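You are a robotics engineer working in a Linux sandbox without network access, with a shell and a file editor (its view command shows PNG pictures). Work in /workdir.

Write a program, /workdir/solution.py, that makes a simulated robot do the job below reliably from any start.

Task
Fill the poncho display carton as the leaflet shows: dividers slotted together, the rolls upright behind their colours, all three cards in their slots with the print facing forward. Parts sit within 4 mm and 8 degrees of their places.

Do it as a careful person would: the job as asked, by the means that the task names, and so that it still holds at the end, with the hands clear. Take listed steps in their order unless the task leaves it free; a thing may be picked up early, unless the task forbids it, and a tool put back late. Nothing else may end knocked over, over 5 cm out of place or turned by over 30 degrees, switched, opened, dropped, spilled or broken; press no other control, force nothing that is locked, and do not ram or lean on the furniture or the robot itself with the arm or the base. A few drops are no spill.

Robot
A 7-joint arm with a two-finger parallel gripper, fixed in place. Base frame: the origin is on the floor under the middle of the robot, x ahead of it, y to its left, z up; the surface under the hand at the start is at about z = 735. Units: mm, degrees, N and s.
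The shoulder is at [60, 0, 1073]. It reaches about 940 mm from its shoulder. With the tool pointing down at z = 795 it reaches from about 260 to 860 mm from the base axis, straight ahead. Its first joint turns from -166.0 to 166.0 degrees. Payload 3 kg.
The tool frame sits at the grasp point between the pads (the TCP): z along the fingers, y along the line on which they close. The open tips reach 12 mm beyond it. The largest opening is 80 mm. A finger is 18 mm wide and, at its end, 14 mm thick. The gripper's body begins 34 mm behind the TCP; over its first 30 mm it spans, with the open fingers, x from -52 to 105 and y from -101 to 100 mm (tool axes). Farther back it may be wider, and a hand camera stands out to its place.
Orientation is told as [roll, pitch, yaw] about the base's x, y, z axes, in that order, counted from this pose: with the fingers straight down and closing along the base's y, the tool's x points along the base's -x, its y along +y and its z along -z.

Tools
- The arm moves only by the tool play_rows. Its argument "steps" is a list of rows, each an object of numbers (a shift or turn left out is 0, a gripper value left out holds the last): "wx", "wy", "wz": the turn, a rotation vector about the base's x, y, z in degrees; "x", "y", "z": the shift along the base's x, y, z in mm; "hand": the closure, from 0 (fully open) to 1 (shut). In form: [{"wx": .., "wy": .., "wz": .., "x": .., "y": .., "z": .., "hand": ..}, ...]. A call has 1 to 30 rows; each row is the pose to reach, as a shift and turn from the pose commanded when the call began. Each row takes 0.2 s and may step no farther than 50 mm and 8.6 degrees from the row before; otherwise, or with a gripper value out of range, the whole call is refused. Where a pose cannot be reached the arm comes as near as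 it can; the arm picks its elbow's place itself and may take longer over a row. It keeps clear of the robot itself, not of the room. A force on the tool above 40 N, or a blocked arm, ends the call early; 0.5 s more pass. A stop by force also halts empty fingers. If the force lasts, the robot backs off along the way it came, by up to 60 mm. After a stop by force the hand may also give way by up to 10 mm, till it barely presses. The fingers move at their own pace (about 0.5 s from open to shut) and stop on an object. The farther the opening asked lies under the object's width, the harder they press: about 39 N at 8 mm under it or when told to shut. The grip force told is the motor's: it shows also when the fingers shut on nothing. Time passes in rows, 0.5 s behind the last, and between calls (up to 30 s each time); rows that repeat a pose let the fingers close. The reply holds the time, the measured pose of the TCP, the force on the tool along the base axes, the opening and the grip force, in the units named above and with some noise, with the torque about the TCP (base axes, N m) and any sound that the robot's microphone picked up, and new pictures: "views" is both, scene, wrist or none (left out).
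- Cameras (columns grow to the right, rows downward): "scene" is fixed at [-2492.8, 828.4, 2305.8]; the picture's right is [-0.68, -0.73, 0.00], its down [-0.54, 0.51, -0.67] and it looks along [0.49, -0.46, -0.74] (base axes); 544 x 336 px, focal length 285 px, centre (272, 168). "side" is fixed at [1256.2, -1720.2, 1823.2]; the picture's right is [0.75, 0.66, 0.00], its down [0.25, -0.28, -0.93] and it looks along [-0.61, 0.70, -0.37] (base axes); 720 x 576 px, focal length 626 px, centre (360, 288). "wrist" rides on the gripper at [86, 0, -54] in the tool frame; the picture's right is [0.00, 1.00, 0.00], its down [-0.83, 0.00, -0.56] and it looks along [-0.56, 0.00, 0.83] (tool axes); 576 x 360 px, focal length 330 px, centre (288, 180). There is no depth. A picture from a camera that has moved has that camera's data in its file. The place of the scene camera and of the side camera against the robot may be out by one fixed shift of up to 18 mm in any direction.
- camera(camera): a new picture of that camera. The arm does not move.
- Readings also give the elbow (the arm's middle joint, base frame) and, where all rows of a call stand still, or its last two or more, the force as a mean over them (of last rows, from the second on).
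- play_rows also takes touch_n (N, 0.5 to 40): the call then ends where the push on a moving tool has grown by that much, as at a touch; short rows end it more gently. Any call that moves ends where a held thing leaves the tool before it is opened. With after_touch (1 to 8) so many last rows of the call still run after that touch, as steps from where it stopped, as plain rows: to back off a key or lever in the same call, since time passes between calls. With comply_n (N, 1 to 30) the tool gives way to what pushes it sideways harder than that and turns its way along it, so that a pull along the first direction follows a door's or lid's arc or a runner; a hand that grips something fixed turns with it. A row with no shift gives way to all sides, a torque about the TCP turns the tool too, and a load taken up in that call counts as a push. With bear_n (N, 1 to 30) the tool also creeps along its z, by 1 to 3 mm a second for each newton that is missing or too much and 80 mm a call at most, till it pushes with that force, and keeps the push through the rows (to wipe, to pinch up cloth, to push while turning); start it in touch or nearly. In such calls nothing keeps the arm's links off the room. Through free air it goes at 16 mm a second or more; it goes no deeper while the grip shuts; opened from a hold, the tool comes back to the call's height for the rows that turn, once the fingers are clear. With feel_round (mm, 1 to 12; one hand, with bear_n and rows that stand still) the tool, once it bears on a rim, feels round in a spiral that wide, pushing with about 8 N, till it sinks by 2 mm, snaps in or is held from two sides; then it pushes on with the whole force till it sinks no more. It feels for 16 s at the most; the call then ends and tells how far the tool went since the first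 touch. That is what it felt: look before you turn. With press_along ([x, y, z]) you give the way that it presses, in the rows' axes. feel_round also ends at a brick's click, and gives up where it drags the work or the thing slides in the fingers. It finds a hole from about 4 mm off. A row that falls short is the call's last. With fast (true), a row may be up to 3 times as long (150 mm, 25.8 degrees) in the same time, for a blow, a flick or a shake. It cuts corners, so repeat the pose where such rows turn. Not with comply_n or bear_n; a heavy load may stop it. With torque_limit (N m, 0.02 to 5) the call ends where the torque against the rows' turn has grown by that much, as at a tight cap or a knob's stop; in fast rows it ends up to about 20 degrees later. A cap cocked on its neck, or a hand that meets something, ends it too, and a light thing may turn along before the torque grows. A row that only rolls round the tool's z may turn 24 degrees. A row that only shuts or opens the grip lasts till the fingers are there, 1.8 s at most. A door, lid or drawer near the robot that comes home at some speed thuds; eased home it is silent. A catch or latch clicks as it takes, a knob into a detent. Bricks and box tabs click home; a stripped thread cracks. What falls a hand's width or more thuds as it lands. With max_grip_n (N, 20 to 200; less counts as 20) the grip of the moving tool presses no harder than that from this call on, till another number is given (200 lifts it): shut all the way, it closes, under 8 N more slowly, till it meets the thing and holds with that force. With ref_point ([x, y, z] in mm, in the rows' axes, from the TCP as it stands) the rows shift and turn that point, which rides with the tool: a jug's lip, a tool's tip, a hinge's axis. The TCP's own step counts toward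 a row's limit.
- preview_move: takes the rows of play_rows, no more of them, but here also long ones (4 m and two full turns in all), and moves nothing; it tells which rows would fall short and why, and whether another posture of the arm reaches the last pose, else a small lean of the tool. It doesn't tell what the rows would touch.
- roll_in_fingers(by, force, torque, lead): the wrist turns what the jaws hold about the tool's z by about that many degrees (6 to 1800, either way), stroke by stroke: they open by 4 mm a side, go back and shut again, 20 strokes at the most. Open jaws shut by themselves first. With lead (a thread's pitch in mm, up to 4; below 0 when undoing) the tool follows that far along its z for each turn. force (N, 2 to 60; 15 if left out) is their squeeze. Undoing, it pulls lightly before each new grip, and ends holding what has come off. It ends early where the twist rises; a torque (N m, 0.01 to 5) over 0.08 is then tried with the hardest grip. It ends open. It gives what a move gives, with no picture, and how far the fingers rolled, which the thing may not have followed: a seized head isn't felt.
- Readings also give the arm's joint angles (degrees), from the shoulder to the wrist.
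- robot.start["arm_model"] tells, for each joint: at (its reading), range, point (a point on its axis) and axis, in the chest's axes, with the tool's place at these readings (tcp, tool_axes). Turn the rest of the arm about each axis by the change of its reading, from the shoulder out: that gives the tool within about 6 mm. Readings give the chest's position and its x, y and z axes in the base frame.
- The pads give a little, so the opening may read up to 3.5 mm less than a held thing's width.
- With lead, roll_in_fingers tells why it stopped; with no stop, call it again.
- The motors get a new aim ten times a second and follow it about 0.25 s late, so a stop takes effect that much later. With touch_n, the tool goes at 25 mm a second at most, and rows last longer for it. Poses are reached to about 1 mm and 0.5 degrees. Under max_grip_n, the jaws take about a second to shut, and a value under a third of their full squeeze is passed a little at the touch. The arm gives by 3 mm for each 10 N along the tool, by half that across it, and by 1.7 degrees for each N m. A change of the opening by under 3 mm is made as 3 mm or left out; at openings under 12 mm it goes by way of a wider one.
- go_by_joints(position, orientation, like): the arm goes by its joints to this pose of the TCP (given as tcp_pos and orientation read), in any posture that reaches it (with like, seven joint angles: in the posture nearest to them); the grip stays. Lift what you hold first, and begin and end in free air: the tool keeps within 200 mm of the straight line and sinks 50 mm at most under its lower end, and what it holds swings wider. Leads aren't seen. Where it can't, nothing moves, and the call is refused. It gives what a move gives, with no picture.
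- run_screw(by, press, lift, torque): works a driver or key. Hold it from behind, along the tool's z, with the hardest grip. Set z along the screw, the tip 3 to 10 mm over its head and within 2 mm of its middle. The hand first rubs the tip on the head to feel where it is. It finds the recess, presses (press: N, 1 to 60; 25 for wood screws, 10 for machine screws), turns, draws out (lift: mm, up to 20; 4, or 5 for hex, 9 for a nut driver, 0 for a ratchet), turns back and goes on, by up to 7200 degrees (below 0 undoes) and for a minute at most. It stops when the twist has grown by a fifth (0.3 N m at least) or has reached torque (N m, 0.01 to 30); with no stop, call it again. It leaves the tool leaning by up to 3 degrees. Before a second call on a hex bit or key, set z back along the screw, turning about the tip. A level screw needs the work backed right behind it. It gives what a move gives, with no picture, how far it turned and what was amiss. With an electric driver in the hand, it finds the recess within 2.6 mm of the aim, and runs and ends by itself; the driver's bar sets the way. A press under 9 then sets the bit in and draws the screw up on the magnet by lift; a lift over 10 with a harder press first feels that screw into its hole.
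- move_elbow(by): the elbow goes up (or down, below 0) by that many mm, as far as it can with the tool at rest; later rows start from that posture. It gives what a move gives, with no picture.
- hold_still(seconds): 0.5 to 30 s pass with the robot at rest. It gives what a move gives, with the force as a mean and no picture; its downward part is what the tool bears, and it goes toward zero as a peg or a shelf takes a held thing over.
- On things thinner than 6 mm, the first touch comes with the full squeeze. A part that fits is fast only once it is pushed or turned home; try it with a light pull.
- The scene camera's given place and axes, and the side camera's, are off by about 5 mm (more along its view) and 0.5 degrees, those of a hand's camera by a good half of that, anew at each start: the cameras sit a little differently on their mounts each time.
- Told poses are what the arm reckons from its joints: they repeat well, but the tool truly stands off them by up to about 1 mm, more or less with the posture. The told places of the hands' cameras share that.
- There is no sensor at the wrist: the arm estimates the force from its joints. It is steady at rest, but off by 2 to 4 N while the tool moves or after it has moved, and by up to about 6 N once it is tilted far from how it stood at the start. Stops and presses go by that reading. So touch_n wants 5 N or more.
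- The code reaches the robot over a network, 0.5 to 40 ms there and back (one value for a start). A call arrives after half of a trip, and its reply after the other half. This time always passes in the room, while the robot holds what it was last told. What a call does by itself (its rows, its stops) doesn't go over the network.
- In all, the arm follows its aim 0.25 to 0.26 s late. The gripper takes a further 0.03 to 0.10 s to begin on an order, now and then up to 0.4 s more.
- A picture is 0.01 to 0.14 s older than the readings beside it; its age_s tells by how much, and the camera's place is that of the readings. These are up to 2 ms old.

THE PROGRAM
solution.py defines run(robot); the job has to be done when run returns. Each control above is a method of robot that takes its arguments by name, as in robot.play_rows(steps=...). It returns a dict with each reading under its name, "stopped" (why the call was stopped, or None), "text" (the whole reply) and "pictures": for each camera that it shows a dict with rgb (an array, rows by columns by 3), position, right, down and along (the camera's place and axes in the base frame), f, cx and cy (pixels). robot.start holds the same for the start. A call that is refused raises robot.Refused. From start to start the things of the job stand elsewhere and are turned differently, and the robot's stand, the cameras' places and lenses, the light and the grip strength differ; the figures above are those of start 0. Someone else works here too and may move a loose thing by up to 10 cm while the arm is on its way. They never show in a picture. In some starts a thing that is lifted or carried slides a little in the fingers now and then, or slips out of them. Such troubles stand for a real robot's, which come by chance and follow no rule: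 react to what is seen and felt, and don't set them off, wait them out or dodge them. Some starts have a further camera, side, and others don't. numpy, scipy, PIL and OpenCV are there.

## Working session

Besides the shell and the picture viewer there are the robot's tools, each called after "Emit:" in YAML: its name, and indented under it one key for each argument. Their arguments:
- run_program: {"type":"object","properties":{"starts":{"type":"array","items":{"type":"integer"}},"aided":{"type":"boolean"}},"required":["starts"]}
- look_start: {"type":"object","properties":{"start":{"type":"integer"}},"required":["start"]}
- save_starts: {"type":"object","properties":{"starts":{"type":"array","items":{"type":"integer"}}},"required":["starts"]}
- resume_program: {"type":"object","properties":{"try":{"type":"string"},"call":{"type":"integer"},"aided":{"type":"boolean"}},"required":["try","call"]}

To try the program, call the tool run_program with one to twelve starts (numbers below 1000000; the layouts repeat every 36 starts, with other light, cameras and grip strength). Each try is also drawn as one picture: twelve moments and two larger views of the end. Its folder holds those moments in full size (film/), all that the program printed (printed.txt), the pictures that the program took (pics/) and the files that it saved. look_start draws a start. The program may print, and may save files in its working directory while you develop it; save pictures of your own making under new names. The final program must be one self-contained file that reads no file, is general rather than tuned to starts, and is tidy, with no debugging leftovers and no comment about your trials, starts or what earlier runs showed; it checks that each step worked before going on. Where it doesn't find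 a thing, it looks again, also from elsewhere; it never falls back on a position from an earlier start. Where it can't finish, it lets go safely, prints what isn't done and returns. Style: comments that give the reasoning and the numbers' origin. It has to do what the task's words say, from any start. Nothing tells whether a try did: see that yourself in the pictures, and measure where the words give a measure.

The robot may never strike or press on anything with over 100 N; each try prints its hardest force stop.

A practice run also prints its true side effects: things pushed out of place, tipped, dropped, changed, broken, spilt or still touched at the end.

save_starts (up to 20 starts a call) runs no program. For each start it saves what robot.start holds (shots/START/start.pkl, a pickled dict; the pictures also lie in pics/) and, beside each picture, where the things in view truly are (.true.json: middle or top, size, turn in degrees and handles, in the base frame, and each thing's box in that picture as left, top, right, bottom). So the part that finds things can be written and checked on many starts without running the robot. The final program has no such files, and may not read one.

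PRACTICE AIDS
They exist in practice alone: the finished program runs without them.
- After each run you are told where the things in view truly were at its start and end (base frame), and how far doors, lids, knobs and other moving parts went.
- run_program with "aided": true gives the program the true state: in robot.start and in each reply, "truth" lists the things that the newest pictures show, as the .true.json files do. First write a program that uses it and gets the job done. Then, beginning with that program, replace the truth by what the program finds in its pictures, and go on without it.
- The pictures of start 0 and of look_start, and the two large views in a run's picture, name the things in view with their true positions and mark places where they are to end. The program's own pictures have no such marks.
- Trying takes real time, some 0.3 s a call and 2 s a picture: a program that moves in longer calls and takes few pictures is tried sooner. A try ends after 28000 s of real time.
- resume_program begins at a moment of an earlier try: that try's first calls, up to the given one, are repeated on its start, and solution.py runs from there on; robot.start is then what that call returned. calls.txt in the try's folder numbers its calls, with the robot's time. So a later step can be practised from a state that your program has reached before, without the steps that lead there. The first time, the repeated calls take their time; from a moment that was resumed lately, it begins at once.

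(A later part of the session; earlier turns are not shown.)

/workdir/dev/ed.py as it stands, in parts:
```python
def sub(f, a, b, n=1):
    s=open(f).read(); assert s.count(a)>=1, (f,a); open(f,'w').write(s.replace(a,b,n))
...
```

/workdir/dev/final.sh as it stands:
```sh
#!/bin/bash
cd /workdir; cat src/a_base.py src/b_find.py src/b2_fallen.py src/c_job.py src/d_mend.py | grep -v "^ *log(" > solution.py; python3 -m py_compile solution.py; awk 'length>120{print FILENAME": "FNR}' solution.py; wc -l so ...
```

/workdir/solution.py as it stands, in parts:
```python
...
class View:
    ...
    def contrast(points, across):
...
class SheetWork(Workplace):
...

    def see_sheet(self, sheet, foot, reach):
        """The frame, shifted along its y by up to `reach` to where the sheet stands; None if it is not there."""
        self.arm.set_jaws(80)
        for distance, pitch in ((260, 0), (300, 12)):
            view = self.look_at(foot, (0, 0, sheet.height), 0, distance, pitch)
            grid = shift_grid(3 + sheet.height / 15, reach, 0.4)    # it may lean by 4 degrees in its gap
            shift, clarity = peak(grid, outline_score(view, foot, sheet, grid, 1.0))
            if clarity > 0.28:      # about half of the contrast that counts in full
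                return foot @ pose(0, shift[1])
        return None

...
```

```bash
cd /workdir && sed -n 290,540p src/c_job.py
```

```text
            arm.move(raised(standing, (arm.tool - standing)[2, 3] + 3), raised(standing, -12), step=3, touch_n=12)
            log('levelled', (arm.tool - standing)[2, 3])
            if arm.tool[2, 3] > level - 1:
                break
        return (arm.tool - standing)[2, 3]

    def level_on_mat(self, sheet, grip):
        """Stand the held sheet on the mat, which squares it up and shows how far it has slid; gives the new grip."""
        spot = self.free_spot(edge_of(sheet, 0), grip, THICKNESS, self.clutter(sheet))
        grip = raised(grip, self.settle(spot @ grip))
        self.put_back = partial(self.put_in_stand, sheet, grip)
        return grip

    def feel_for_gap(self, across, tall):
        """Move the held sheet over a rail, in steps smaller than its play in the gap, until it sinks.

        A tall one would only lean, so it is lifted for each step.
        """
        arm = self.arm
        for _ in range(20):
            level = arm.tool[2, 3]
            if tall:
                self.move(raised(arm.aim, 4))
            arm.bear_down(0.6 * across)
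            if arm.tool[2, 3] < level - 2.5:
                return True
        return False

    def put_in_stand(self, sheet, grip):
        """Set the held sheet on the near rail of the spare stand, find the gap from there and let go."""
        arm, stand = self.arm, self.mat @ spare_stand(sheet)
        for beside in (-5, -8, -3):
            on_rail = stand @ pose(beside, z=RAIL) @ grip
            self.settle(on_rail)
            found = self.feel_for_gap(stand[:3, 0], grip[2, 3] > 50)
            arm.bear_down((0, 0))
            log('STAND', beside + (arm.tool - on_rail)[:3, 3] @ stand[:3, 0], RAIL + (arm.tool - on_rail)[2, 3])
            if found or (arm.tool - on_rail)[2, 3] < 3 - RAIL:
                break
        arm.set_jaws(14)
        self.move(arm.aim @ pose(z=-40), step=12)

    def enter_slot(self, sheet, grip, across, aside):
        """One attempt to lower the sheet into its slot; gives how far the hand stopped over its seat, or None.

        The slot is hardly longer than the sheet. So the sheet goes in tipped, one corner first and a little
        inward; it is then moved against that end of the slot and levelled, which brings the other corner in.
        """
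        arm, seat = self.arm, self.carton @ sheet.seat
        slot_depth, corner = RIM - sheet.seat[2, 3], pose(0, -sheet.tab / 2)
        tip, inward = np.degrees(min(14 / sheet.tab, 0.12)), min(3.0, sheet.tab / 50)

        def at(height, along, tip=0.0):
            return (seat @ pose(across, aside + along, slot_depth) @ corner @ pose(rx=tip) @ inverse(corner)
                    @ pose(z=height) @ grip)

        # A tilted hand may come near the rim or the rolls before the sheet is home; it stops short of them.
        seated, obstacles = at(-slot_depth, -0.7), self.obstacles()
        lowest = next((up for up in range(-6, 24) if room_for(raised(seated, up), 14, obstacles) > 2), 24)
        deepest = lowest - slot_depth
        self.go(at(60, inward, tip))
        self.move(at(35, inward, tip), rest=2)
        entered = arm.move(at(-4, inward, tip), at(-4, -1.5, tip), at(max(-16, deepest), -1.0, tip),
                           at(max(-22, deepest), -0.7), step=3, touch_n=8)
        if entered and deepest < -22:
            arm.move(raised(seated, lowest), step=4, touch_n=9)
        short = (arm.tool - seated)[2, 3]
        log('seated', sheet.name.replace(' ', '_'), across, lowest, entered, short, apply(inverse(seat) @ arm.tool @ inverse(grip), (0, 0, 0)))
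        if entered and short < max(lowest + 3, 12):     # it may have slid down in the fingers by that much
            return short
        log('MISSED')
        self.move(raised(arm.aim, slot_depth + 30 - short), step=8)
        return None

    def insert_sheet(self, sheet, grip, side):
        """Lower the held sheet into its slot; gives how far the hand stopped over its seat.

        After a miss the sheet is squared up in the fingers, the carton is measured again, and from the third
        attempt on the aim is varied in steps of the slot's play.
        """
        for across, aside in ((0, 0), (0, 0), (-0.6, -1.5), (0.6, 1.5), (0, -2.5), (-1.2, 0), (1.2, 0), (0, 2.5),
                              (-0.6, 1.5), (0.6, -1.5), (-1.8, 0), (1.8, 0)):
            self.check_carton(wrap(side + heading(sheet.seat), 45))
            short = self.enter_slot(sheet, grip, across, aside)
            if short is not None:
                return short
            grip = self.level_on_mat(sheet, grip)
        raise Trouble(f'the {sheet.name} does not go into its slot')

    def press_home(self, sheet):
        """Press on the sheet's top with the shut fingertips; gives how high it stands over its seat."""
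        arm, top = self.arm, self.carton @ sheet.seat @ pose(z=sheet.height + 12)
        # The hand keeps its long side along the carton's. On a short divider it presses with one fingertip.
        touching = top @ (pose(7, rz=90) if heading(sheet.seat) else pose()) @ DOWN
        arm.set_jaws(0, 20)
        self.go(within_reach(raised(touching, 32)))
        arm.move(raised(touching, 32), raised(touching, -6), step=3, touch_n=7)
        high = (arm.tool - touching)[2, 3]
        log('pressed', high)
        self.move(within_reach(raised(touching, 35)))
        return high

    def fit_sheet(self, sheet, foot):
        """Take a sheet to its seat, to within 3 of the 4 mm allowed. One that jams is drawn out again."""
        for _ in range(3):
            high = self.insert_sheet(sheet, *self.take_sheet(sheet, foot))
            self.let_go(14)
            if abs(high) > 1.5:
                high = self.press_home(sheet)
            if abs(high) < 3.0:
                return
            log('NOT HOME')
            foot = raised(self.carton @ sheet.seat, high)
        raise Trouble(f'the {sheet.name} does not go home')


def spare_stand(sheet):
    """The empty stand with the most room round it: the second, as the first is close to the table's edge."""
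    return DIVIDERS[0 if sheet is DIVIDERS[0] else 1].stand


# ---------------------------------------------------------------- fitting the rolls

class RollWork(Workplace):
    """Takes rolls that stand on the mat and puts them into their cells."""

    def __init__(self, robot):
        super().__init__(robot)
        self.false_caps = []    # seen as standing rolls, but not there to take: a leaning roll looks like that

    def survey_rolls(self):
        """Find the rolls that stand on the mat. Two pictures must agree, or a cap at another height could mislead."""
        self.arm.set_jaws(80)
        views, sightings = [], []
        for point, yaw, distance, pitch in (((-30, -270), 0, 350, 12), ((-30, -240), 90, 430, 25),
                                            ((-30, -60), 0, 430, 20), ((-30, 0), 90, 430, 25)):
            views.append(self.look_at(self.mat, (*point, ROLL_HEIGHT), yaw, distance, pitch))
            sightings += find_rolls(views[-1], self.mat @ pose(-20, -130), 260, 380)
            self.rolls = []
            for roll in sightings:
                u, v, _ = apply(inverse(self.carton), roll.place)
                outside = abs(u) > CARTON_DEPTH / 2 or abs(v) > CARTON_WIDTH / 2
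                known = any(np.linalg.norm(roll.place - other.place) < 30 for other in self.rolls + self.false_caps)
                if outside and not known and sum(roll_shows(view, roll) for view in views) > 1:
                    self.rolls.append(roll)
                    self.tints.setdefault(roll.colour, roll.tint)
            log('rolls', len(self.rolls), 'empty', len(self.empty_cells())) if len(views) > 1 else 0
            if len(self.rolls) >= len(self.empty_cells()):
                return

    def rolls_in_carton(self):
        """The rolls that are seen upright in cells, by the cells' names."""
        self.arm.set_jaws(80)
        seen = {}
        for yaw, distance, pitch in ((90, 330, 25), (0, 380, 25)):
            view = self.look_at(self.carton, (0, 0, RIM), yaw, distance, pitch)
            self.follow_carton(view, self.carton)
            seen.update({cell.name: roll for roll in find_rolls(view, self.carton @ pose(z=4), 70, 95)
                         for cell in CELLS if np.linalg.norm(roll.place - apply(self.carton, cell.place)) < 10})
            log('cells', len(seen))
            if len(seen) == len(CELLS):
                break
        return seen

    def roll_grip(self, roll):
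        """The most upright tool pose for a roll that is within reach and leaves the hand room, and its lean.

        The fingers close along a diagonal if they can, where the neighbours are farthest away.
        """
        obstacles = self.obstacles(but=roll)
        for lean in sorted(range(-36, 37, 4), key=abs):
            options = []
            for yaw in range(-135, 225, 15):
                tool = (pose(*roll.place, rz=heading(self.mat) + yaw)
                        @ pose(z=ROLL_GRIP + min(abs(lean) / 3, 5), ry=lean) @ DOWN)
                if reachable(tool) and reachable(raised(tool, 30)):
                    room = room_for(tool, 60, obstacles)
                    if room > 2:
                        options.append((min(room, 8) - abs(yaw - 45) / 90, yaw, tool))
            if options:
                return max(options)[2], lean
        return None, None

    def take_roll(self, colour):
        """Pick up the handiest roll of that colour, after a look from close by; gives the hand's lean."""
        arm = self.arm
        options = [(roll, *self.roll_grip(roll)) for roll in self.rolls if roll.colour == colour]
        options = [option for option in options if option[1] is not None]
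        if not options:
            raise Trouble(f'no {colour} roll stands within reach')
        roll, tool, lean = min(options, key=lambda option: (abs(option[2]), np.linalg.norm(option[0].place)))
        arm.set_jaws(60)        # 7 mm to spare on each side
        self.false_caps.append(roll)
        self.go(within_reach(tool @ pose(z=-85)))
        view = arm.look()
        near = [seen.place for seen in find_rolls(view, pose(*roll.place), 8, 8) if seen.colour == colour]
        place = near[0] if near else roll.place
        if np.linalg.norm(place - roll.place) > 4 or not (near or roll_shows(view, roll)):
            raise Trouble(f'the {colour} roll is not where it was seen')
        log('roll', colour, lean, place - roll.place)
        tool = pose(*(place - roll.place)) @ tool
        self.move(tool @ pose(z=-42))
        self.move(tool, touch_n=8)
        if not arm.grasp(2 * ROLL_RADIUS, 25):      # a light grip, as a roll may be soft
            raise Trouble(f'the fingers missed the {colour} roll')
        self.false_caps.pop()
        self.rolls = [other for other in self.rolls if other is not roll]
        self.put_back = partial(self.set_roll_down, inverse(pose(*place, rz=heading(self.mat))) @ tool)
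        self.move(raised(tool, 30), step=15)
        return lean

    def set_roll_down(self, grip, rest=np.eye(4)):
        """Put the held roll on a free spot of the mat; `rest` is its foot frame against that spot."""
        resting = self.free_spot(apply(rest, ROLL_OUTLINE), rest @ grip, 60, self.clutter()) @ rest @ grip
        self.go(raised(resting, 35))
        self.arm.move(raised(resting, -12), step=4, touch_n=9)
        log('set down', (self.arm.tool - resting)[2, 3])
        self.let_go(60)

    def fit_roll(self, cell):
        """Fill a cell. Only an upright hand fits among the rolls, so a roll that is far off is first set nearer."""
        arm = self.arm
        for _ in range(3):
            if not self.take_roll(cell.colour):
                break
            self.put_back()
            self.survey_rolls()
        else:
            raise Trouble(f'the {cell.name} cannot be taken from above')
        for _ in range(3):
            # Turned by 45 degrees, the fingers go down in the cell's corners, between the neighbours.
            self.check_carton(45)
            seated = self.carton @ pose(*cell.place, rz=45) @ pose(z=ROLL_GRIP) @ DOWN
            self.move(raised(seated, 125), raised(seated, 78), rest=2)
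            arm.move(raised(seated, -5), touch_n=9, step=6)
            log('placed', cell.colour, bool(arm.stopped), (arm.tool - seated)[2, 3])
            # On the dividers it would stop 56 mm short; 20 mm allow for a roll that has slid in the fingers.
            if (arm.tool - seated)[2, 3] < 20:
                self.let_go(54)
                return
            log('MISSED')
        raise Trouble(f'the {cell.name} does not go into its cell')
```

```bash
cd /workdir && sed -n 1,330p src/d_mend.py
```

```text
# ---------------------------------------------------------------- finding and pushing what has fallen

def pushing_hands():
    """Poses of the shut hand that push along x with a fingertip's lowest edge at the origin; each with its ease.

    The hand may lean aside or ahead to keep its body off the carton. Its tips are 18 by 28 mm together.
    """
    for aside, ahead, yaw in product((0, -10, 10, -20, 20, -35, 35), (0, 15, 30), (0, 90, 180, 270)):
        front, flank = (14, 9) if yaw % 180 else (9, 14)
        yield (1 - (abs(aside) + ahead) / 200,
               pose(rx=aside, ry=ahead) @ pose(-front, np.sign(aside) * flank, 12, rz=yaw) @ DOWN)


class Rescue(Workplace):
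    """What the rescues of sheets and of rolls have in common."""

    def __init__(self, robot):
        super().__init__(robot)
        self.rng = np.random.default_rng(0)
        self.tried = []     # tool poses from which a fallen part has been tackled; they aren't used twice

    def views_round(self, place):
        """Pictures of a place on the mat's plan from all sides that the arm reaches."""
        self.arm.set_jaws(80)
        views, target = [], apply(self.mat, (*place, 20))
        for yaw, pitch in ((-80, 0), (0, 0), (0, 30), (90, 0), (180, 0)):
            tools = [self.at_travel_height(looking_at(target, heading(self.mat) + yaw + turn, 380, pitch))
                     for turn in (0, -20, 20, -40, 40)]
            tool = next(filter(reachable, tools), None)
            if tool is not None:
                self.go(tool)
                views.append(self.arm.look())
        return views or [self.arm.look()]

    def search(self, score, way, size, gaps, earlier=None):
        """The best guess at a thing that lies near a way (two points on the mat's plan), and its score."""
        def at_rest(guesses, gap):
            # A thing lies flat, or has its lowest edge on the ground, the stands or the carton.
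            seen = inverse(self.mat) @ guesses
            u, v, z = (seen[:, :3, 3] - (seen[:, :3, 1:3] * np.sign(seen[:, 2:3, 1:3])) @ size / 2).T
            borne = ((np.abs(seen[:, 2, 0]) > 0.9) | ((z < RAIL + 4 + gap) & (u > TABLE_FRONT))
                     | ((np.abs(u) < 100) & (np.abs(v) < 125)))
            # Off the mat there is nothing to hold it up, and the leaflet bounds the place behind.
            u, v, z = seen[:, :3, 3].T
            propped = (z < 30 + gap) | ((u > -175) & (np.abs(v) < 385))
            return score(guesses, gap) * (borne & propped & (TABLE_FRONT < u) & (u < 175))

        # So many guesses that some come within the widest gap of the truth; a fiftieth lie round an earlier one.
        places = np.linspace(*way, 250000) + self.rng.normal(0, 60, (250000, 2))
        guesses = self.mat @ scatter(self.rng, places, *size)
        if earlier is not None:
            guesses[::50] = vary(self.rng, np.tile(earlier, (5000, 1, 1)), np.linspace(0, 15, 5000))
        guess, clarity = climb(self.rng, at_rest, guesses, gaps)
        log('FOUND', *(inverse(self.mat) @ guess)[:3, [3, 1, 0]].T, clarity)
        return guess, clarity

    def plan_push(self, slides, surface, clutter):
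        """The tool's poses before and after the best of some slides, and the thing's foot frame after it.

        A slide is what it gains, the fingertip's frames before and after, and the thing's new foot frame.
        The fingertip goes up to 7 mm lower where it can, so that it doesn't ride over a thin edge.
        """
        options = [(gain * ease, start @ hand, end @ hand, after) for (gain, start, end, after), (ease, hand)
                   in product(slides, pushing_hands())]
        for gain, start, end, after in sorted(options, key=first, reverse=True):
            path = start, end, between(start, end, 0.5)
            lowest = None
            for up in np.arange(0.0, -7.1, -0.5):
                if not all(self.room(raised(tool, up), 0, clutter) > 0.3 for tool in path):
                    break
                lowest = up
            if (lowest is not None and room_for(raised(start, lowest), 0, surface) > 3 and self.approachable(start)
                    and unlike(raised(start, lowest), self.tried, 8)):
                log('PUSH', gain, lowest, *(inverse(self.mat) @ start)[:3, [3, 2, 1]].T, (end - start)[:3, 3] @ self.mat[:3, :3], self.on_plan(after), after[:3, 1] @ self.mat[:3, :3])
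                return raised(start, lowest), raised(end, lowest), after
        return None

    def push(self, slides, surface, clutter):
        """Push a lying thing; gives the foot frame where it is then expected, or None if there is no way.

        The fingertip first feels for the ground and stays 1 mm over it, or it would drag the loose board along.
        """
        arm, plan = self.arm, self.plan_push(slides, surface, clutter)
        if plan is None:
            return None
        start, end, after = plan
        self.tried.append(start)
        arm.set_jaws(0, 20)
        self.go(raised(start, 25))
        self.move(raised(start, 6), step=8, touch_n=10)
        touched = not arm.move(raised(start, -3), step=1.5, touch_n=6)
        up = max((arm.tool - start)[2, 3] + 1.0, -1.0) if touched else 0.0
        log('PUSHING', touched, (arm.tool - start)[2, 3])
        self.move(raised(start, up))
        if not arm.move(raised(end, up), step=4, touch_n=7):
            arm.move(raised(arm.aim, 1.5), raised(end, up + 1.5), step=4, touch_n=6)
        log('PUSHED', (arm.tool - end)[:3, 3] @ self.mat[:3, :3])
        self.move(pose(*(-4 * unit((end - start)[:3, 3]))) @ arm.aim, raised(arm.aim, 40), step=12)
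        return after


# ---------------------------------------------------------------- bringing a fallen sheet back
# A sheet may only be gripped by its faces. One that lies flat is pushed until an edge stands out over the board's
# front or over a rail, and is scooped up there. It goes into a stand in whatever way that grip allows, and is
# turned by further grips from stand to stand until it is upright with its print to the front.

LANE = 180.0    # the v at which there is most room to push: between the carton and the stands
# Wedge angles and openings for scooping, from the gentlest on; the opening keeps the upper finger off the sheet.
SCOOPS = ((0, 16), (0, 26), (15, 16), (15, 26), (15, 50), (15, 80), (30, 26), (30, 50), (30, 80),
          (45, 30), (45, 42), (45, 54), (55, 36), (55, 56))


def sides_of(sheet):
    """A frame in the middle of each edge, with z pointing outward, and the edge's length."""
    shoulder = TAB_HEIGHT * (sheet.tab < sheet.length)
    return [(pose(z=sheet.height), sheet.length), (pose(rx=180), sheet.tab),
            *((pose(0, way * sheet.length / 2, (sheet.height + shoulder) / 2, rx=-90 * way), sheet.height - shoulder)
              for way in (-1, 1))]


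def heights_over(sheet, foot, points):
    """How high the points within a lying sheet's outline stand over its underside."""
    x, y, z = apply(inverse(foot), points).T
    inside = (np.abs(y) < sheet.length / 2 - 3) & (np.abs(z - sheet.height / 2) < sheet.height / 2 - 3)
    return x[inside] * np.sign(foot[2, 0]) + THICKNESS / 2


def bite(sheet, grip):
    """The share of a pad's face that lies on the sheet."""
    _, y, z = apply(grip @ pose(rz=90), patch(9, -8, 12, pitch=2)).T
    return np.mean((np.abs(y) < np.where(z > TAB_HEIGHT, sheet.length, sheet.tab) / 2) & (z > 0) & (z < sheet.height))


def ways_to_stand(sheet):
    """The foot frames with which a sheet can stand in a stand, each with the regrips that it leaves to do."""
    for quarters, turn in product((0, 1, -1, 2), (0, 180)):
        foot = (pose(z=(sheet.length if quarters % 2 else sheet.height) / 2, rx=90 * quarters, rz=turn)
                @ pose(z=-sheet.height / 2))
        yield max(abs(quarters), turn > 0 and is_card(sheet)), foot


def regrips_left(sheet, foot):
    """How many regrips a sheet needs, given its foot frame against a stand; 3 if it isn't square in that stand."""
    for regrips, standing in ways_to_stand(sheet):
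        due, seen = (apply(frame, (0, 0, sheet.height / 2)) for frame in (standing, foot))
        if np.all(np.abs(seen - due) < (4 + due[2] / 12, 24, 5)) and np.all((foot * standing).sum(0)[:3] > 0.96):
            return regrips
    return 3


def in_stand(sheet, foot):
    """Whether a sheet is between a stand's rails, however it is turned in its plane."""
    x, y, z = apply(foot, face_of(sheet)).T
    return abs(foot[0, 0]) > 0.98 and z.min() < RAIL - 2 and abs(x[z.argmin()]) < 4 and abs(y[z.argmin()]) < 60


def upright(foot):
    """The frame, swung and shifted into the plane x = 0."""
    turned = pose(0, *foot[1:3, 3], rx=np.degrees(np.arctan2(-foot[1, 2], foot[2, 2])))
    return turned if foot[0, 0] > 0 else turned @ pose(rz=180)


def scoop(foot, grip, face, wedge, opening):
    """The stages that lead to a grip on a sheet whose underside is hard to get at.

    The hand comes in steeper than the sheet by the wedge angle. The lower finger passes under the near
    edge and swings it up about the far one until the sheet lies along the fingers. The jaws close as fast
    as the edge rises and pinch it while it is still askew, before it can slide off the finger.
    Each stage is the tool's pose, the opening there, and whether the jaws are to pinch. They do so from 12 mm
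    on, as small changes of a narrower opening go by way of a wider one.
    """
    seen = apply(inverse(grip), face)
    near, far = seen[np.abs(seen[:, 0]) < 11, 2].min(), seen[:, 2].max()
    up = np.sign((foot @ grip)[2, 1])
    for part in np.linspace(0, 1, 7):
        swung, askew = wedge * part, wedge * (1 - part)
        pinched = THICKNESS + (12 - near) * np.tan(np.radians(askew))
        width = min(opening - 2 * (far - near) * np.sin(np.radians(swung)), opening * (1 - part))
        width = max(width, pinched) if part else opening
        aside = up * (width - (THICKNESS if part else 12)) / 2 * (wedge > 0)
        yield (foot @ grip @ pose(z=far, rx=up * swung) @ pose(z=near - far, rx=up * askew) @ pose(0, aside, -near),
               width, width <= max(pinched, 12))


class SheetRescue(Rescue, SheetWork):
    """Brings a sheet that has fallen back into a stand."""

    def sheet_judge(self, sheet, views, near=None):
        """The score for guesses at a sheet; with `near`, only for those within 50 mm of that frame."""
        # A tint is stronger in full light than it was in the stand, and the cards' backs are white.
        tints = [self.tints[sheet.name] * k for k in (1, 1.2)] + [self.tints['ONE SIZE card']] * is_card(sheet)
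        corners = np.array([(0, -0.5, 0), (0, 0.5, 0), (0, 0.5, 1), (0, -0.5, 1)])
        panels = np.array([apply(foot, corners * (0, length, height)) for foot, length, height in self.panels(sheet)])
        leaflet = apply(self.mat, np.vstack([LEAFLET, LEAFLET + (-25, 15, 0)]))     # with a margin
        score = sheet_score(views, sheet, tints, panels, leaflet)
        if near is None:
            return score
        return lambda guesses, gap: score(guesses, gap) * (np.linalg.norm((guesses - near)[:, :3, 3], axis=1) < 50)

    def spot_sheet(self, sheet, expected):
        """Look for a sheet where it is expected, then all along its way to the carton, then farther off.

        Gives the pictures and the guess. A sheet scores about 0.5 when it stands and 0.7 when it lies; the wider
        the search, the higher a chance pattern may score, most of all in the dividers' brown.
        """
        search = partial(self.search, size=(sheet.length, sheet.height), gaps=(10, 7, 5, 4, 3, 2.2, 1.6, 1.2))
        ways = [(sheet.stand[:2, 3], (-40, 0)), ((-100, 275), (60, 275)), ((-40, 0), (-40, 0)),
                ((-40, 350), (-40, -350))]
        views, guess = [], None
        if expected is not None:
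            guess = expected @ pose(z=sheet.height / 2)
            ways.insert(0, (self.on_plan(guess),) * 2)
            views = self.views_round(self.on_plan(guess))
            guess, clarity = search(self.sheet_judge(sheet, views, guess), ways[0], earlier=guess)
            if clarity > (0.35 if is_card(sheet) else 0.46):
                return views, guess
        for way in ways:
            # A guess that is doubtful, or off the middle of the pictures, is looked at again.
            place = np.mean(way, 0)
            for _ in range(2):
                views = views[-10:] + self.views_round(place)
                guess, clarity = search(self.sheet_judge(sheet, views), way, earlier=guess)
                place, looked_at = self.on_plan(guess), place
                if clarity > 0.6 and np.linalg.norm(place - looked_at) < 70:
                    break
            if clarity > (0.52 if is_card(sheet) else 0.56):
                return views, guess
        raise Stuck(f'the {sheet.name} was not found')

    def find_fallen_sheet(self, sheet, expected):
        """A sheet's foot frame. The pictures are a few millimetres off in depth, so what bears it corrects them."""
        views, guess = self.spot_sheet(sheet, expected)
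        foot, stand = right_way_round(views, sheet, guess), self.mat @ spare_stand(sheet)
        if in_stand(sheet, inverse(stand) @ foot):
            return stand @ upright(inverse(stand) @ foot)
        ground = apply(self.mat, shift_grid(-BOARD_FRONT, BOARD_SIDE, 10).reshape(-1, 3))
        sunk = max(min(heights_over(sheet, foot, points).max(initial=0.0), most)
                   for points, most in ((ground, 5), (self.clutter(sheet), 2)))
        return raised(foot, sunk * (abs(foot[2, 0]) > 0.8))

    def rescue_grips(self, sheet, foot, clutter, least_bite):
        """The grips on a sheet's rim that get it nearer to standing right: cost, grip and way to stand.

        A full bite counts most, then the regrips left, then a square grip near the middle with the hand upright.
        """
        face, stand = face_of(sheet), self.mat @ spare_stand(sheet)
        ways = [way for way in ways_to_stand(sheet) if way[0] < regrips_left(sheet, inverse(stand) @ foot)]
        for (side, length), depth in product(sides_of(sheet), (12, 5, -2)):
            for along, angle, turn in product(np.linspace(8 - length / 2, length / 2 - 8, int(length) // 16 + 1),
                                              range(-60, 61, 15), (90, -90)):
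                grip = side @ pose(0, along, -depth, rx=angle) @ pose(rz=turn) @ DOWN
                if (foot @ grip)[2, 2] > 0.4 or bite(sheet, grip) < least_bite or room_for(grip, 20, face) < 5:
                    continue
                for regrips, standing in ways:
                    tool = stand @ standing @ grip
                    if tool[2, 2] < -0.2 and self.room(tool, 14, clutter) > 3 and self.approachable(tool):
                        awkward = 20 * tool[2, 2] + abs(grip[1, 3]) / 10 + abs(angle) / 4
                        yield 40 * regrips + awkward - 120 * bite(sheet, grip), grip, standing
                        break

    def plan_rescue(self, sheet, foot, least_bite):
        """The stages that pick a fallen sheet up, the grip, and how it goes into its stand."""
        face, clutter = face_of(sheet), self.clutter(sheet)
        held_fast = in_stand(sheet, inverse(self.mat @ spare_stand(sheet)) @ foot)      # so it can't be swung
        options = [(cost + wedge + opening / 5, wedge, opening, grip, standing)
                   for cost, grip, standing in self.rescue_grips(sheet, foot, clutter, least_bite)
                   for wedge, opening in SCOOPS if not (wedge and held_fast)]
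        for cost, wedge, opening, grip, standing in sorted(options, key=first):
            entry = next(scoop(foot, grip, face, wedge, opening))[0]
            if (unlike(entry, self.tried, 8)
                    and all(self.room(tool, opening, clutter) > 2 for tool in (entry, entry @ pose(z=-30)))
                    and room_for(entry, opening, apply(foot, face)) > 3):
                stages = list(scoop(foot, grip, face, wedge, opening))
                if (all(self.room(tool, width, clutter) > 1 for tool, width, _ in stages)
                        and self.approachable(entry @ pose(z=-40)) and self.approachable(stages[-1][0])):
                    log('RESCUE', cost, wedge, opening, grip[:3, 3], 100 * bite(sheet, grip), grip[:3, 2], standing[:3, 2], entry[:3, 2] @ self.mat[:3, :3])
                    return stages, grip, standing
        return None

    def pick_up(self, stages):
        """Go through the stages of a scoop; True if the sheet is then held."""
        arm = self.arm
        entry, opening, _ = stages[0]
        self.tried.append(entry)
        arm.set_jaws(opening)
        self.go(within_reach(raised(entry @ pose(z=-40), 30)))
        if arm.move(entry @ pose(z=-40), touch_n=10):
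            arm.move(entry, step=4, touch_n=8)
        log('ENTRY', difference(entry, arm.tool)[0])
        if (np.linalg.norm((arm.tool - entry)[:3, 3]) < 4
                and all(arm.move(tool, opening=0 if pinch else width, max_grip_n=20, touch_n=20)
                        for tool, width, pinch in stages[1:])
                and arm.grasp(THICKNESS, 40)):
            self.tried = []
            return True
        log('SCOOP MISSED')
        arm.set_jaws(max(arm.opening + 6, 16))
        self.move(arm.aim @ pose(z=-30), step=8)
        return False

    def carry_to_stand(self, sheet, foot, least_bite):
        """Gives the foot frame where the sheet is then expected: `foot` after a miss, None if there is no grip."""
        plan = self.plan_rescue(sheet, foot, least_bite)
        if plan is None:
            return None
        stages, grip, standing = plan
        if not self.pick_up(stages):
            return foot
        # However the sheet hangs, it is to pass 10 mm over the top of a seated header card.
        face = apply(inverse(grip), face_of(sheet))
        hang = max(np.max(-face @ dipped(tool)[2, :3]) for tool in (self.arm.aim, standing @ grip))
        self.travel = max(TRAVEL, 165 + hang)
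        self.put_back = partial(self.put_in_stand, sheet, standing @ grip)
        self.move(raised(self.arm.aim, 40), step=8)
        self.put_back()
        return self.mat @ spare_stand(sheet) @ standing

    def slides(self, sheet, foot, limit, distances):
        """The ways in which a fingertip can slide a lying sheet, with its middle staying behind the limit in u.

        It is worth most to bring one corner far to the front while the middle stays back, near the lane.
        """
        face, clutter = apply(foot, face_of(sheet)), self.clutter(sheet)
        upstanding = clutter[clutter[:, 2] > self.mat[2, 3] + 2]
        spread = 0.4 * np.hypot(sheet.length, sheet.height)     # the radius at which its friction acts

        def clashes(frame):
            return np.sum(np.abs(heights_over(sheet, frame, upstanding) - 10) < 6)
```

```bash
cd /workdir && sed -n 330,620p src/d_mend.py; cat src/z_dev.py
```

```text
            return np.sum(np.abs(heights_over(sheet, frame, upstanding) - 10) < 6)

        def worth(motion):
            u, v, _ = apply(inverse(self.mat) @ motion, face).T
            return u.mean(), u.mean() / 2 - u.min() - 0.1 * abs(v.mean() - LANE)

        for direction, part, distance in product(range(0, 360, 15), (0, -0.4, 0.4, -0.8, 0.8), distances):
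            along = pose(*face.mean(0), rz=heading(self.mat) + direction)
            seen = apply(inverse(along), face)
            aside = np.abs(seen[:, 1] - part * np.abs(seen[:, 1]).max())
            if aside.min() > 3:
                continue
            # The fingertip meets the edge at x, y; it would glance off one that slants too much across its width.
            x, y, z = min(seen[aside <= 3], key=first)
            slant = x - seen[aside < 16, 0].min()
            turn = np.degrees(-y * distance / (spread ** 2 + x ** 2 + y ** 2))
            motion = along @ pose(x + distance, y, rz=turn) @ pose(-x, -y) @ inverse(along)
            u, gain = np.subtract(worth(motion), (0, worth(np.eye(4))[1]))
            if slant < 13 and gain > 2 and u - 0.15 * distance > limit and clashes(motion @ foot) <= clashes(foot):
                yield (gain * (1 - slant / 40), along @ pose(x - slant - 5, y, z),
                       along @ pose(x - slant / 2 + distance, y, z), motion @ foot)

    def push_sheet(self, sheet, foot, limit, distances):
        return self.push(self.slides(sheet, foot, limit, distances), apply(foot, face_of(sheet)), self.clutter(sheet))

    def restand(self, sheet):
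        """Look, take one step and look again until the sheet stands right in a stand; gives that stand."""
        expected, misses = None, 0
        for _ in range(30):
            self.travel = TRAVEL + 30       # the sheet may lie on top of something
            self.check_carton(0)
            with suppress(Trouble):         # or hide the mat's edge
                self.find_mat(self.mat)
            foot = self.find_fallen_sheet(sheet, expected)
            for stand in (sheet.stand, spare_stand(sheet)):
                if regrips_left(sheet, inverse(self.mat @ stand) @ foot) == 0:
                    return stand
            # A safe push keeps the sheet's middle on what bears it; a bold one lets it tip onto the next step down.
            u, _, z = apply(inverse(self.mat) @ foot, (0, 0, sheet.height / 2))
            firm, scant = (partial(self.carry_to_stand, sheet, foot, least_bite) for least_bite in (0.8, 0.4))
            safe = partial(self.push_sheet, sheet, foot, FRONT_RAIL + 5 if z > 5 else BOARD_FRONT + 6, (50, 25, 12))
            bold = partial(self.push_sheet, sheet, foot, max(u - 24, TABLE_FRONT + 10), (25, 12))
            if misses > 1:
                remedies = safe, bold, firm, scant
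            elif z < RAIL + 4:
                remedies = firm, safe, scant, bold
            else:
                remedies = firm, scant, safe, bold
            for remedy in remedies:
                expected = remedy()
                if expected is not None:
                    misses = misses + 1 if expected is foot else 0
                    break
            else:
                raise Stuck(f'the {sheet.name} lies where the fingers can neither get under it nor push it')
        raise Stuck(f'the {sheet.name} could not be brought back into a stand')


# ---------------------------------------------------------------- standing a fallen roll up

class RollRescue(Rescue, RollWork):
    """Accounts for all rolls, and stands those that have fallen on the mat again."""

    def find_fallen_roll(self, colour, views):
        """The foot frame of a missing roll, sought between the rolls' place and the carton, then farther off.

        `views` keeps the pictures by place, for the next missing roll. The score is a product of four shares,
        so 0.2 means that two thirds of each agree.
        """
        for way, places in ((((-40, -400), (-40, 120)), [(-40, -280), (-40, -40)]),
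                            (((-40, -480), (-40, 400)), [(-40, 200), (-80, -420)])):
            guess = None
            for _ in range(2):
                for place in places if guess is None else [tuple(self.on_plan(guess))]:
                    views[place] = views.get(place) or self.views_round(place)
                score = roll_score(sum(views.values(), []), self.tints[colour], self.roll_outlines())
                guess, clarity = self.search(score, way, (ROLL_HEIGHT, 2 * ROLL_RADIUS), (9, 7, 5, 4, 3, 2.2), guess)
            if clarity > 0.2:
                return guess @ pose(rx=-90) @ pose(z=-ROLL_HEIGHT / 2)
        return None

    def take_stock(self):
        """Find out which rolls are in their cells, which stand on the mat and which have fallen, the highest first."""
        in_cells, views = self.rolls_in_carton(), {}
        self.done += [name for name, roll in in_cells.items() if roll.colour in name and name not in self.done]
        self.survey_rolls()
        strays = [roll for name, roll in in_cells.items() if roll.colour not in name]
        self.fallen = [pose(*roll.place) for roll in strays]
        missing = (Counter(cell.colour for cell in self.empty_cells())
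                   - Counter(roll.colour for roll in self.rolls + strays))
        for colour in missing.elements():
            foot = self.find_fallen_roll(colour, views) if colour in self.tints else None
            if foot is not None:
                self.fallen.append(foot)
        self.fallen.sort(key=lambda foot: -apply(foot, (0, 0, ROLL_HEIGHT / 2))[2])

    def plan_raising(self, foot, clutter):
        """The tool's pose for taking a fallen roll, its opening, the grip and how to put the roll down.

        The hand leans against the roll's axis, so that it comes from above both now and when the roll stands.
        A roll that can't be stood up at once is first laid down near the robot.
        """
        ways = ([(lean, False) for lean in (0, 20, 35, 45, 55, 65, 75, 90)]
                + [(lean, True) for lean in (90, 70, 110, 50, 130, 145)])
        for (lean, lying), opening, height, way in product(ways, (62, 54), (ROLL_GRIP, 62, 48, 85, 30, 14), (-1, 1)):
            grip = pose(z=height, ry=way * lean) @ DOWN
            rest = pose(z=ROLL_RADIUS, ry=-90 * way) @ pose(z=-ROLL_HEIGHT / 2) if lying else np.eye(4)
            tools = [tool for tool in foot @ pose(rz=np.arange(0, 360, 10)) @ grip
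                     if abs(tool[2, 1]) < 0.4 and tool[2, 2] < -0.5 and self.approachable(tool)]
            rooms = [self.room(tool, opening, clutter) for tool in tools]
            options = [(min(room, 10) - 10 * abs(tool[2, 1]), tool) for room, tool in zip(rooms, tools) if room > 2]
            if (options and room_for(grip, 50, ROLL_OUTLINE) > 1
                    and apply(rest, hand_corners(grip, 60))[:, 2].min() > 7):
                with suppress(Trouble):
                    self.free_spot(apply(rest, ROLL_OUTLINE), rest @ grip, 60, clutter)
                    tool = max(options, key=first)[1]
                    log('RAISE', lean, height, lying, opening, tool[:3, 2] @ self.mat[:3, :3])
                    return tool, opening, grip, rest
        return None

    def raise_roll(self, foot):
        """Pick a fallen roll up and put it on the mat; False if it is hemmed in."""
        arm, plan = self.arm, self.plan_raising(foot, self.clutter(foot))
        if plan is None:
            return False
        tool, opening, grip, rest = plan
        arm.set_jaws(opening)
        self.go(raised(tool, 60))
        arm.move(tool, step=6, touch_n=8)
        log('REACHED', difference(tool, arm.tool)[0])
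        if not arm.grasp(2 * ROLL_RADIUS, 25):
            raise Trouble('the fingers missed a fallen roll')
        self.fallen, self.false_caps = [other for other in self.fallen if other is not foot], []
        self.travel, self.put_back = TRAVEL + 30, partial(self.set_roll_down, grip, rest)
        self.move(raised(arm.aim, 60), step=15)
        self.put_back()
        return True

    def nudges(self, foot):
        """The slides, lengthwise or across, that bring a lying roll to where it can be taken; short ones gain most."""
        clutter, outline = self.clutter(foot), apply(foot, ROLL_OUTLINE)
        in_the_way = cKDTree(clutter[clutter[:, 2] > outline[:, 2].min() + 5])
        middle = apply(foot, (0, 0, ROLL_HEIGHT / 2))
        for turn, distance in product((0, 90, 180, 270), range(25, 250, 25)):
            along = pose(*middle, rz=heading(foot @ pose(ry=-90)) + turn)
            shift = distance * along[:3, 0]
            u, v, _ = apply(inverse(self.mat), middle + shift)
            free = [in_the_way.query(outline + part * shift)[0].min() for part in (0, 0.25, 0.5, 0.75, 1)]
            if (abs(foot[2, 2]) < 0.3 and min(free[1:]) > min(free[0] - 1, 6) and u > BOARD_FRONT + 30
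                    and abs(v) < BOARD_SIDE - 60 and self.plan_raising(pose(*shift) @ foot, clutter)):
                # The fingertip pushes level with the axis, or higher up where there is less room.
                for back, up in ((23, 0), (17, 20)) if turn % 180 else ((50, 0), (50, 10)):
                    yield (100 + min(free[-1], 30) - distance / 4, along @ pose(-back - 5, 0, up),
                           along @ pose(distance - back, 0, up), pose(*shift) @ foot)

    def nudge_roll(self, foot):
        return self.push(self.nudges(foot), apply(foot, ROLL_OUTLINE), self.clutter(foot)) is not None

    def ready_cells(self):
        """The empty cells that no fallen roll comes near and for which a roll stands on the mat."""
        def covered(cell):
            offsets = [apply(foot, ROLL_OUTLINE) - apply(self.carton, cell.place) for foot in self.fallen]
            return any(np.linalg.norm(offset[:, :2], axis=1).min() < ROLL_RADIUS + 9 for offset in offsets)

        return [cell for cell in self.empty_cells()
                if not covered(cell) and any(roll.colour == cell.colour for roll in self.rolls)]

    def tidy_rolls(self):
        """Stand the fallen rolls up. One that is hemmed in waits until the others are out of its way."""
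        for _ in range(10):
            self.travel = TRAVEL + 30
            self.take_stock()
            if any(map(self.raise_roll, self.fallen)):
                continue
            if self.ready_cells() or not any(map(self.nudge_roll, self.fallen)):
                return


# ---------------------------------------------------------------- the whole job

class Job(SheetRescue, RollRescue):
    """Takes the leaflet's steps in their order, and mends what goes wrong on the way."""

    def __init__(self, robot):
        super().__init__(robot)
        self.mishaps = 0

    def empty_hand(self):
        """Put back what is still held, or else set it down where it is, and draw the open hand away."""
        arm = self.arm
        for _ in range(3):
            with suppress(Trouble):
                if arm.held_width:
                    self.put_back()
        with suppress(Trouble):
            if arm.held_width:
                arm.move(raised(arm.aim, -400), touch_n=8)
        arm.set_jaws(np.clip(arm.opening + 10, 22, 80))
        arm.move(within_reach(arm.aim @ pose(z=-40)), step=12, touch_n=15)
        self.travel = TRAVEL

    def recover(self, trouble):
        """Make ready for another attempt, unless that is of no use; the count only guards against endless ones."""
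        log('TROUBLE', trouble)
        self.mishaps += 1
        if isinstance(trouble, Stuck) or self.mishaps > 16:
            raise trouble
        self.empty_hand()

    def fit_sheets(self, sheets):
        for sheet in sheets:
            in_doubt = False
            while sheet.name not in self.done:
                try:
                    stand = self.restand(sheet) if in_doubt else sheet.stand
                    foot = self.see_sheet(sheet, self.mat @ stand, 25)
                    if foot is None:
                        raise Trouble(f'the {sheet.name} is not in its stand')
                    self.fit_sheet(sheet, foot)
                    self.done.append(sheet.name)
                except Trouble as trouble:
                    self.recover(trouble)
                    # A sheet that slipped out may have dropped back into its stand, so that is looked at first.
                    in_doubt = in_doubt or not isinstance(trouble, Lost)

    def check_cells(self):
        """Count a cell as filled only if a roll of its colour is seen standing in it."""
        seen = self.rolls_in_carton()
        wrong = [cell.name for cell in CELLS if cell.name not in seen or seen[cell.name].colour != cell.colour]
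        self.done = [name for name in self.done if name not in wrong]

    def fit_rolls(self):
        in_doubt = False
        while self.empty_cells():
            try:
                if in_doubt or not self.ready_cells():
                    self.tidy_rolls()
                    in_doubt = False
                    if self.empty_cells() and not self.ready_cells():
                        raise Stuck('a roll has fallen where it cannot be found or taken')
                else:
                    cell = self.ready_cells()[0]
                    self.fit_roll(cell)
                    self.done.append(cell.name)
                    if not self.empty_cells():
                        self.check_cells()
                        if self.empty_cells():
                            raise Trouble('a roll does not stand in its cell')
            except Trouble as trouble:
                self.recover(trouble)
                in_doubt = True

    def check_cards(self):
        """Count a card as fitted only if it is seen in its slot; that hides the header's tab."""
        for card in CARDS:
            if self.see_sheet(card._replace(tab=card.length), self.carton @ card.seat, 4) is None:
                self.done.remove(card.name)
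                raise Trouble(f'the {card.name} is not seen in its slot')

    def do(self):
        self.calibrate()
        self.learn_tints(self.find_mat(self.carton))    # the carton stands in the middle of the mat at first
        self.survey_rolls()
        self.fit_sheets(DIVIDERS)
        self.fit_rolls()
        self.fit_sheets(CARDS)
        self.check_cards()      # which leaves the open hand well over the carton


def run(robot):
    job = Job(robot)
    try:
        job.do()
    except (Trouble, robot.Refused) as trouble:
        print(f'Stopped: {trouble}.')
        with suppress(Trouble, robot.Refused):
            job.empty_hand()
            if job.carton is not None:
                job.move(job.at_travel_height(job.arm.aim), touch_n=15)
    undone = [part.name for part in DIVIDERS + CELLS + CARDS if part.name not in job.done]
    print(f'Not done: {", ".join(undone)}.' if undone else 'The carton is filled.')


# ======== development wrapper ========
import pickle, sys, traceback
np.set_printoptions(precision=2, suppress=True, linewidth=200)
_LOG, _PICS, _N = [], [], [0]
def _fmt(a): return f'{a:.2f}' if isinstance(a, (float, np.floating)) else str(a)
def log(*a): _LOG.append('## ' + ' '.join(map(_fmt, a)))
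class _Spy:
    def __init__(s, robot): s._r = robot; s.start = robot.start; s.Refused = robot.Refused
    def __getattr__(s, name):
        f = getattr(s._r, name)
        def call(**kw):
            r = f(**kw); _N[0] += 1
            who = '/'.join(fr.name for fr in traceback.extract_stack()[:-1] if fr.name not in ('run', 'do', '<module>', 'move') and fr.filename == __file__)[-60:]
            job = _JOB[0]; p = np.array(r.get('tcp_pos', [0, 0, 0]))
            if job is not None and job.carton is not None: p = apply(inverse(job.carton), p)
            k = {a: b for a, b in kw.items() if a not in ('steps', 'position', 'orientation', 'like', 'views')}
            line = f"{_N[0]} t={r.get('time_s')} {who} {k or ''} p={p} F={r.get('contact_force')} w={r.get('gripper_width')} g={r.get('grip_force')} q3={r.get('joint angles', [0]*7)[2]}"
            if r.get('stopped'): line += ' STOP: ' + (r['stopped'][:17] + ' touch' if 'as much as was asked' in r['stopped'] else r['stopped'][:200])
            for l in r.get('text', '').split('\n'):
                if 'sound' in l.lower() or 'heard' in l.lower(): line += ' | ' + l
            if r.get('pictures', {}).get('wrist') is not None:
                q = r['pictures']['wrist']; line += f' PIC {len(_PICS)}'
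                _PICS.append(dict(q, rgb=np.asarray(q['rgb'], np.uint8), name=who.replace('/look', '').split('/')[-1], who=who, call=_N[0], tool=pose(*r['tcp_pos'], *r['orientation']) @ DOWN,
                                  width=r['gripper_width'], mount=job.arm.mount, bench=job.carton, truth=r.get('truth')))
            _LOG.append(line)
            return r
        return call
_JOB = [None]
_init = Job.__init__
def _init2(self, robot): _init(self, robot); _JOB[0] = self
Job.__init__ = _init2
_run = run
def run(robot):
    try: _run(_Spy(robot))
    except Exception: log(traceback.format_exc()); print(traceback.format_exc()[-120:])
    finally:
        open('log.txt', 'w').write('\n'.join(_LOG) + '\n')
        for p in _PICS: p['rgb'] = cv2.imencode('.png', p['rgb'])[1]
        pickle.dump(_PICS, open('pics.pkl', 'wb'))
```

```bash
cd /workdir && cat dev/ed.py && python3 - <<'EOF'
exec(open('dev/ed.py').read())
sub(C, '''    def see_sheet(self, sheet, foot, reach):
        """The frame, shifted along its y by up to `reach` to where the sheet stands; None if it is not there."""
''', '''    def see_sheet(self, sheet, foot, reach=25, least=0.28):
        """The frame, shifted along its y by up to `reach` to where the sheet stands; None if it is not there.

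        Its outline has to show with the `least` contrast: as a rule, about half of that which counts in full.
        """
''')
sub(C, '''            if clarity > 0.28:      # about half of the contrast that counts in full
''', '''            if clarity > least:
''')
sub(D, "self.see_sheet(sheet, self.mat @ stand, 25)", "self.see_sheet(sheet, self.mat @ stand)")
sub(D, '''        """Count a card as fitted only if it is seen in its slot; that hides the header's tab."""
''', '''        """Count a card as fitted only if it is seen in its slot.

        The slot hides the header's tab, and the white leaflet behind it leaves its outline less contrast.
        """
''')
sub(D, "self.carton @ card.seat, 4) is None", "self.carton @ card.seat, 4, 0.18) is None")
EOF
cat > dev/names.py <<'EOF'
"""poor man's pyflakes: undefined globals, unused top-level names, unknown attributes of self"""
import ast, builtins, symtable, sys, re
src = open('/workdir/solution.py').read()
tree = ast.parse(src)
top = symtable.symtable(src, 's', 'exec')
defined = {s.get_name() for s in top.get_symbols() if s.is_assigned() or s.is_imported() or s.is_namespace()}
used = set()
def walk(t):
    for s in t.get_symbols():
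        if s.is_referenced() and (s.is_global() or t is top):
            used.add(s.get_name())
            if s.get_name() not in defined and not hasattr(builtins, s.get_name()): print('undefined', s.get_name(), 'in', t.get_name())
        if t.get_type() == 'function' or str(t.get_type()).endswith('FUNCTION'):
            if s.is_local() and not s.is_referenced() and not s.get_name().startswith('_') and s.get_name() not in ('self', '.0'):
                kids = [c for c in t.get_children()]
                def free(c): return s.get_name() in getattr(c, 'get_frees', lambda: ())() or any(free(k) for k in c.get_children())
                if not any(free(c) for c in kids): print('unused local', s.get_name(), 'in', t.get_name())
    for c in t.get_children(): walk(c)
walk(top)
print('unused globals', defined - used)
attrs_set = {n.attr for n in ast.walk(tree) if isinstance(n, ast.Attribute) and isinstance(n.ctx, ast.Store)}
methods = {n.name for c in ast.walk(tree) if isinstance(c, ast.ClassDef) for n in c.body if isinstance(n, ast.FunctionDef)}
loads = {n.attr for n in ast.walk(tree) if isinstance(n, ast.Attribute) and isinstance(n.ctx, ast.Load)}
for n in ast.walk(tree):
    if isinstance(n, ast.Attribute) and ast.unparse(n.value) in ('self', 'arm', 'self.arm', 'job', 'job.arm', 'view') and n.attr not in attrs_set | methods:
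        print('unknown attr', ast.unparse(n), n.lineno)
print('unused methods', methods - loads - {'__init__'}); print('unused attrs', attrs_set - loads)
EOF
dev/final.sh; python3 dev/names.py
```

```text
def sub(f, a, b, n=1):
    s=open(f).read(); assert s.count(a)>=1, (f,a); open(f,'w').write(s.replace(a,b,n))
def between(f, a, b, new):
    s=open(f).read(); i=s.index(a); j=s.index(b,i+1) if b else len(s); open(f,'w').write(s[:i]+new+s[j:])
A,B,B2,C,D='src/a_base.py','src/b_find.py','src/b2_fallen.py','src/c_job.py','src/d_mend.py'
1899 solution.py
unused local mount in errors
unused local carton in errors
unused local half in patch
unused local low in patch
unused local high in patch
unused local pitch in patch
unused local gap in rate
unused local spread in score
unused local middle in right_way_round
unused local inset in skin
unused local but in roll_outlines
unused local tint in learn_tints
unused local brown in learn_tints
unused local leans in plan_grip
unused local target in views_round
unused local yaw in views_round
unused local pitch in views_round
unused local gain in plan_push
unused local corners in sheet_judge
unused local held_fast in plan_rescue
unused local cost in plan_rescue
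unused local in_the_way in nudges
unused local covered in ready_cells
unused local cell in covered
unused local seen in check_cells
unused local wrong in check_cells
unused globals {'Cell', 'run'}
unused methods set()
unused attrs set()
```

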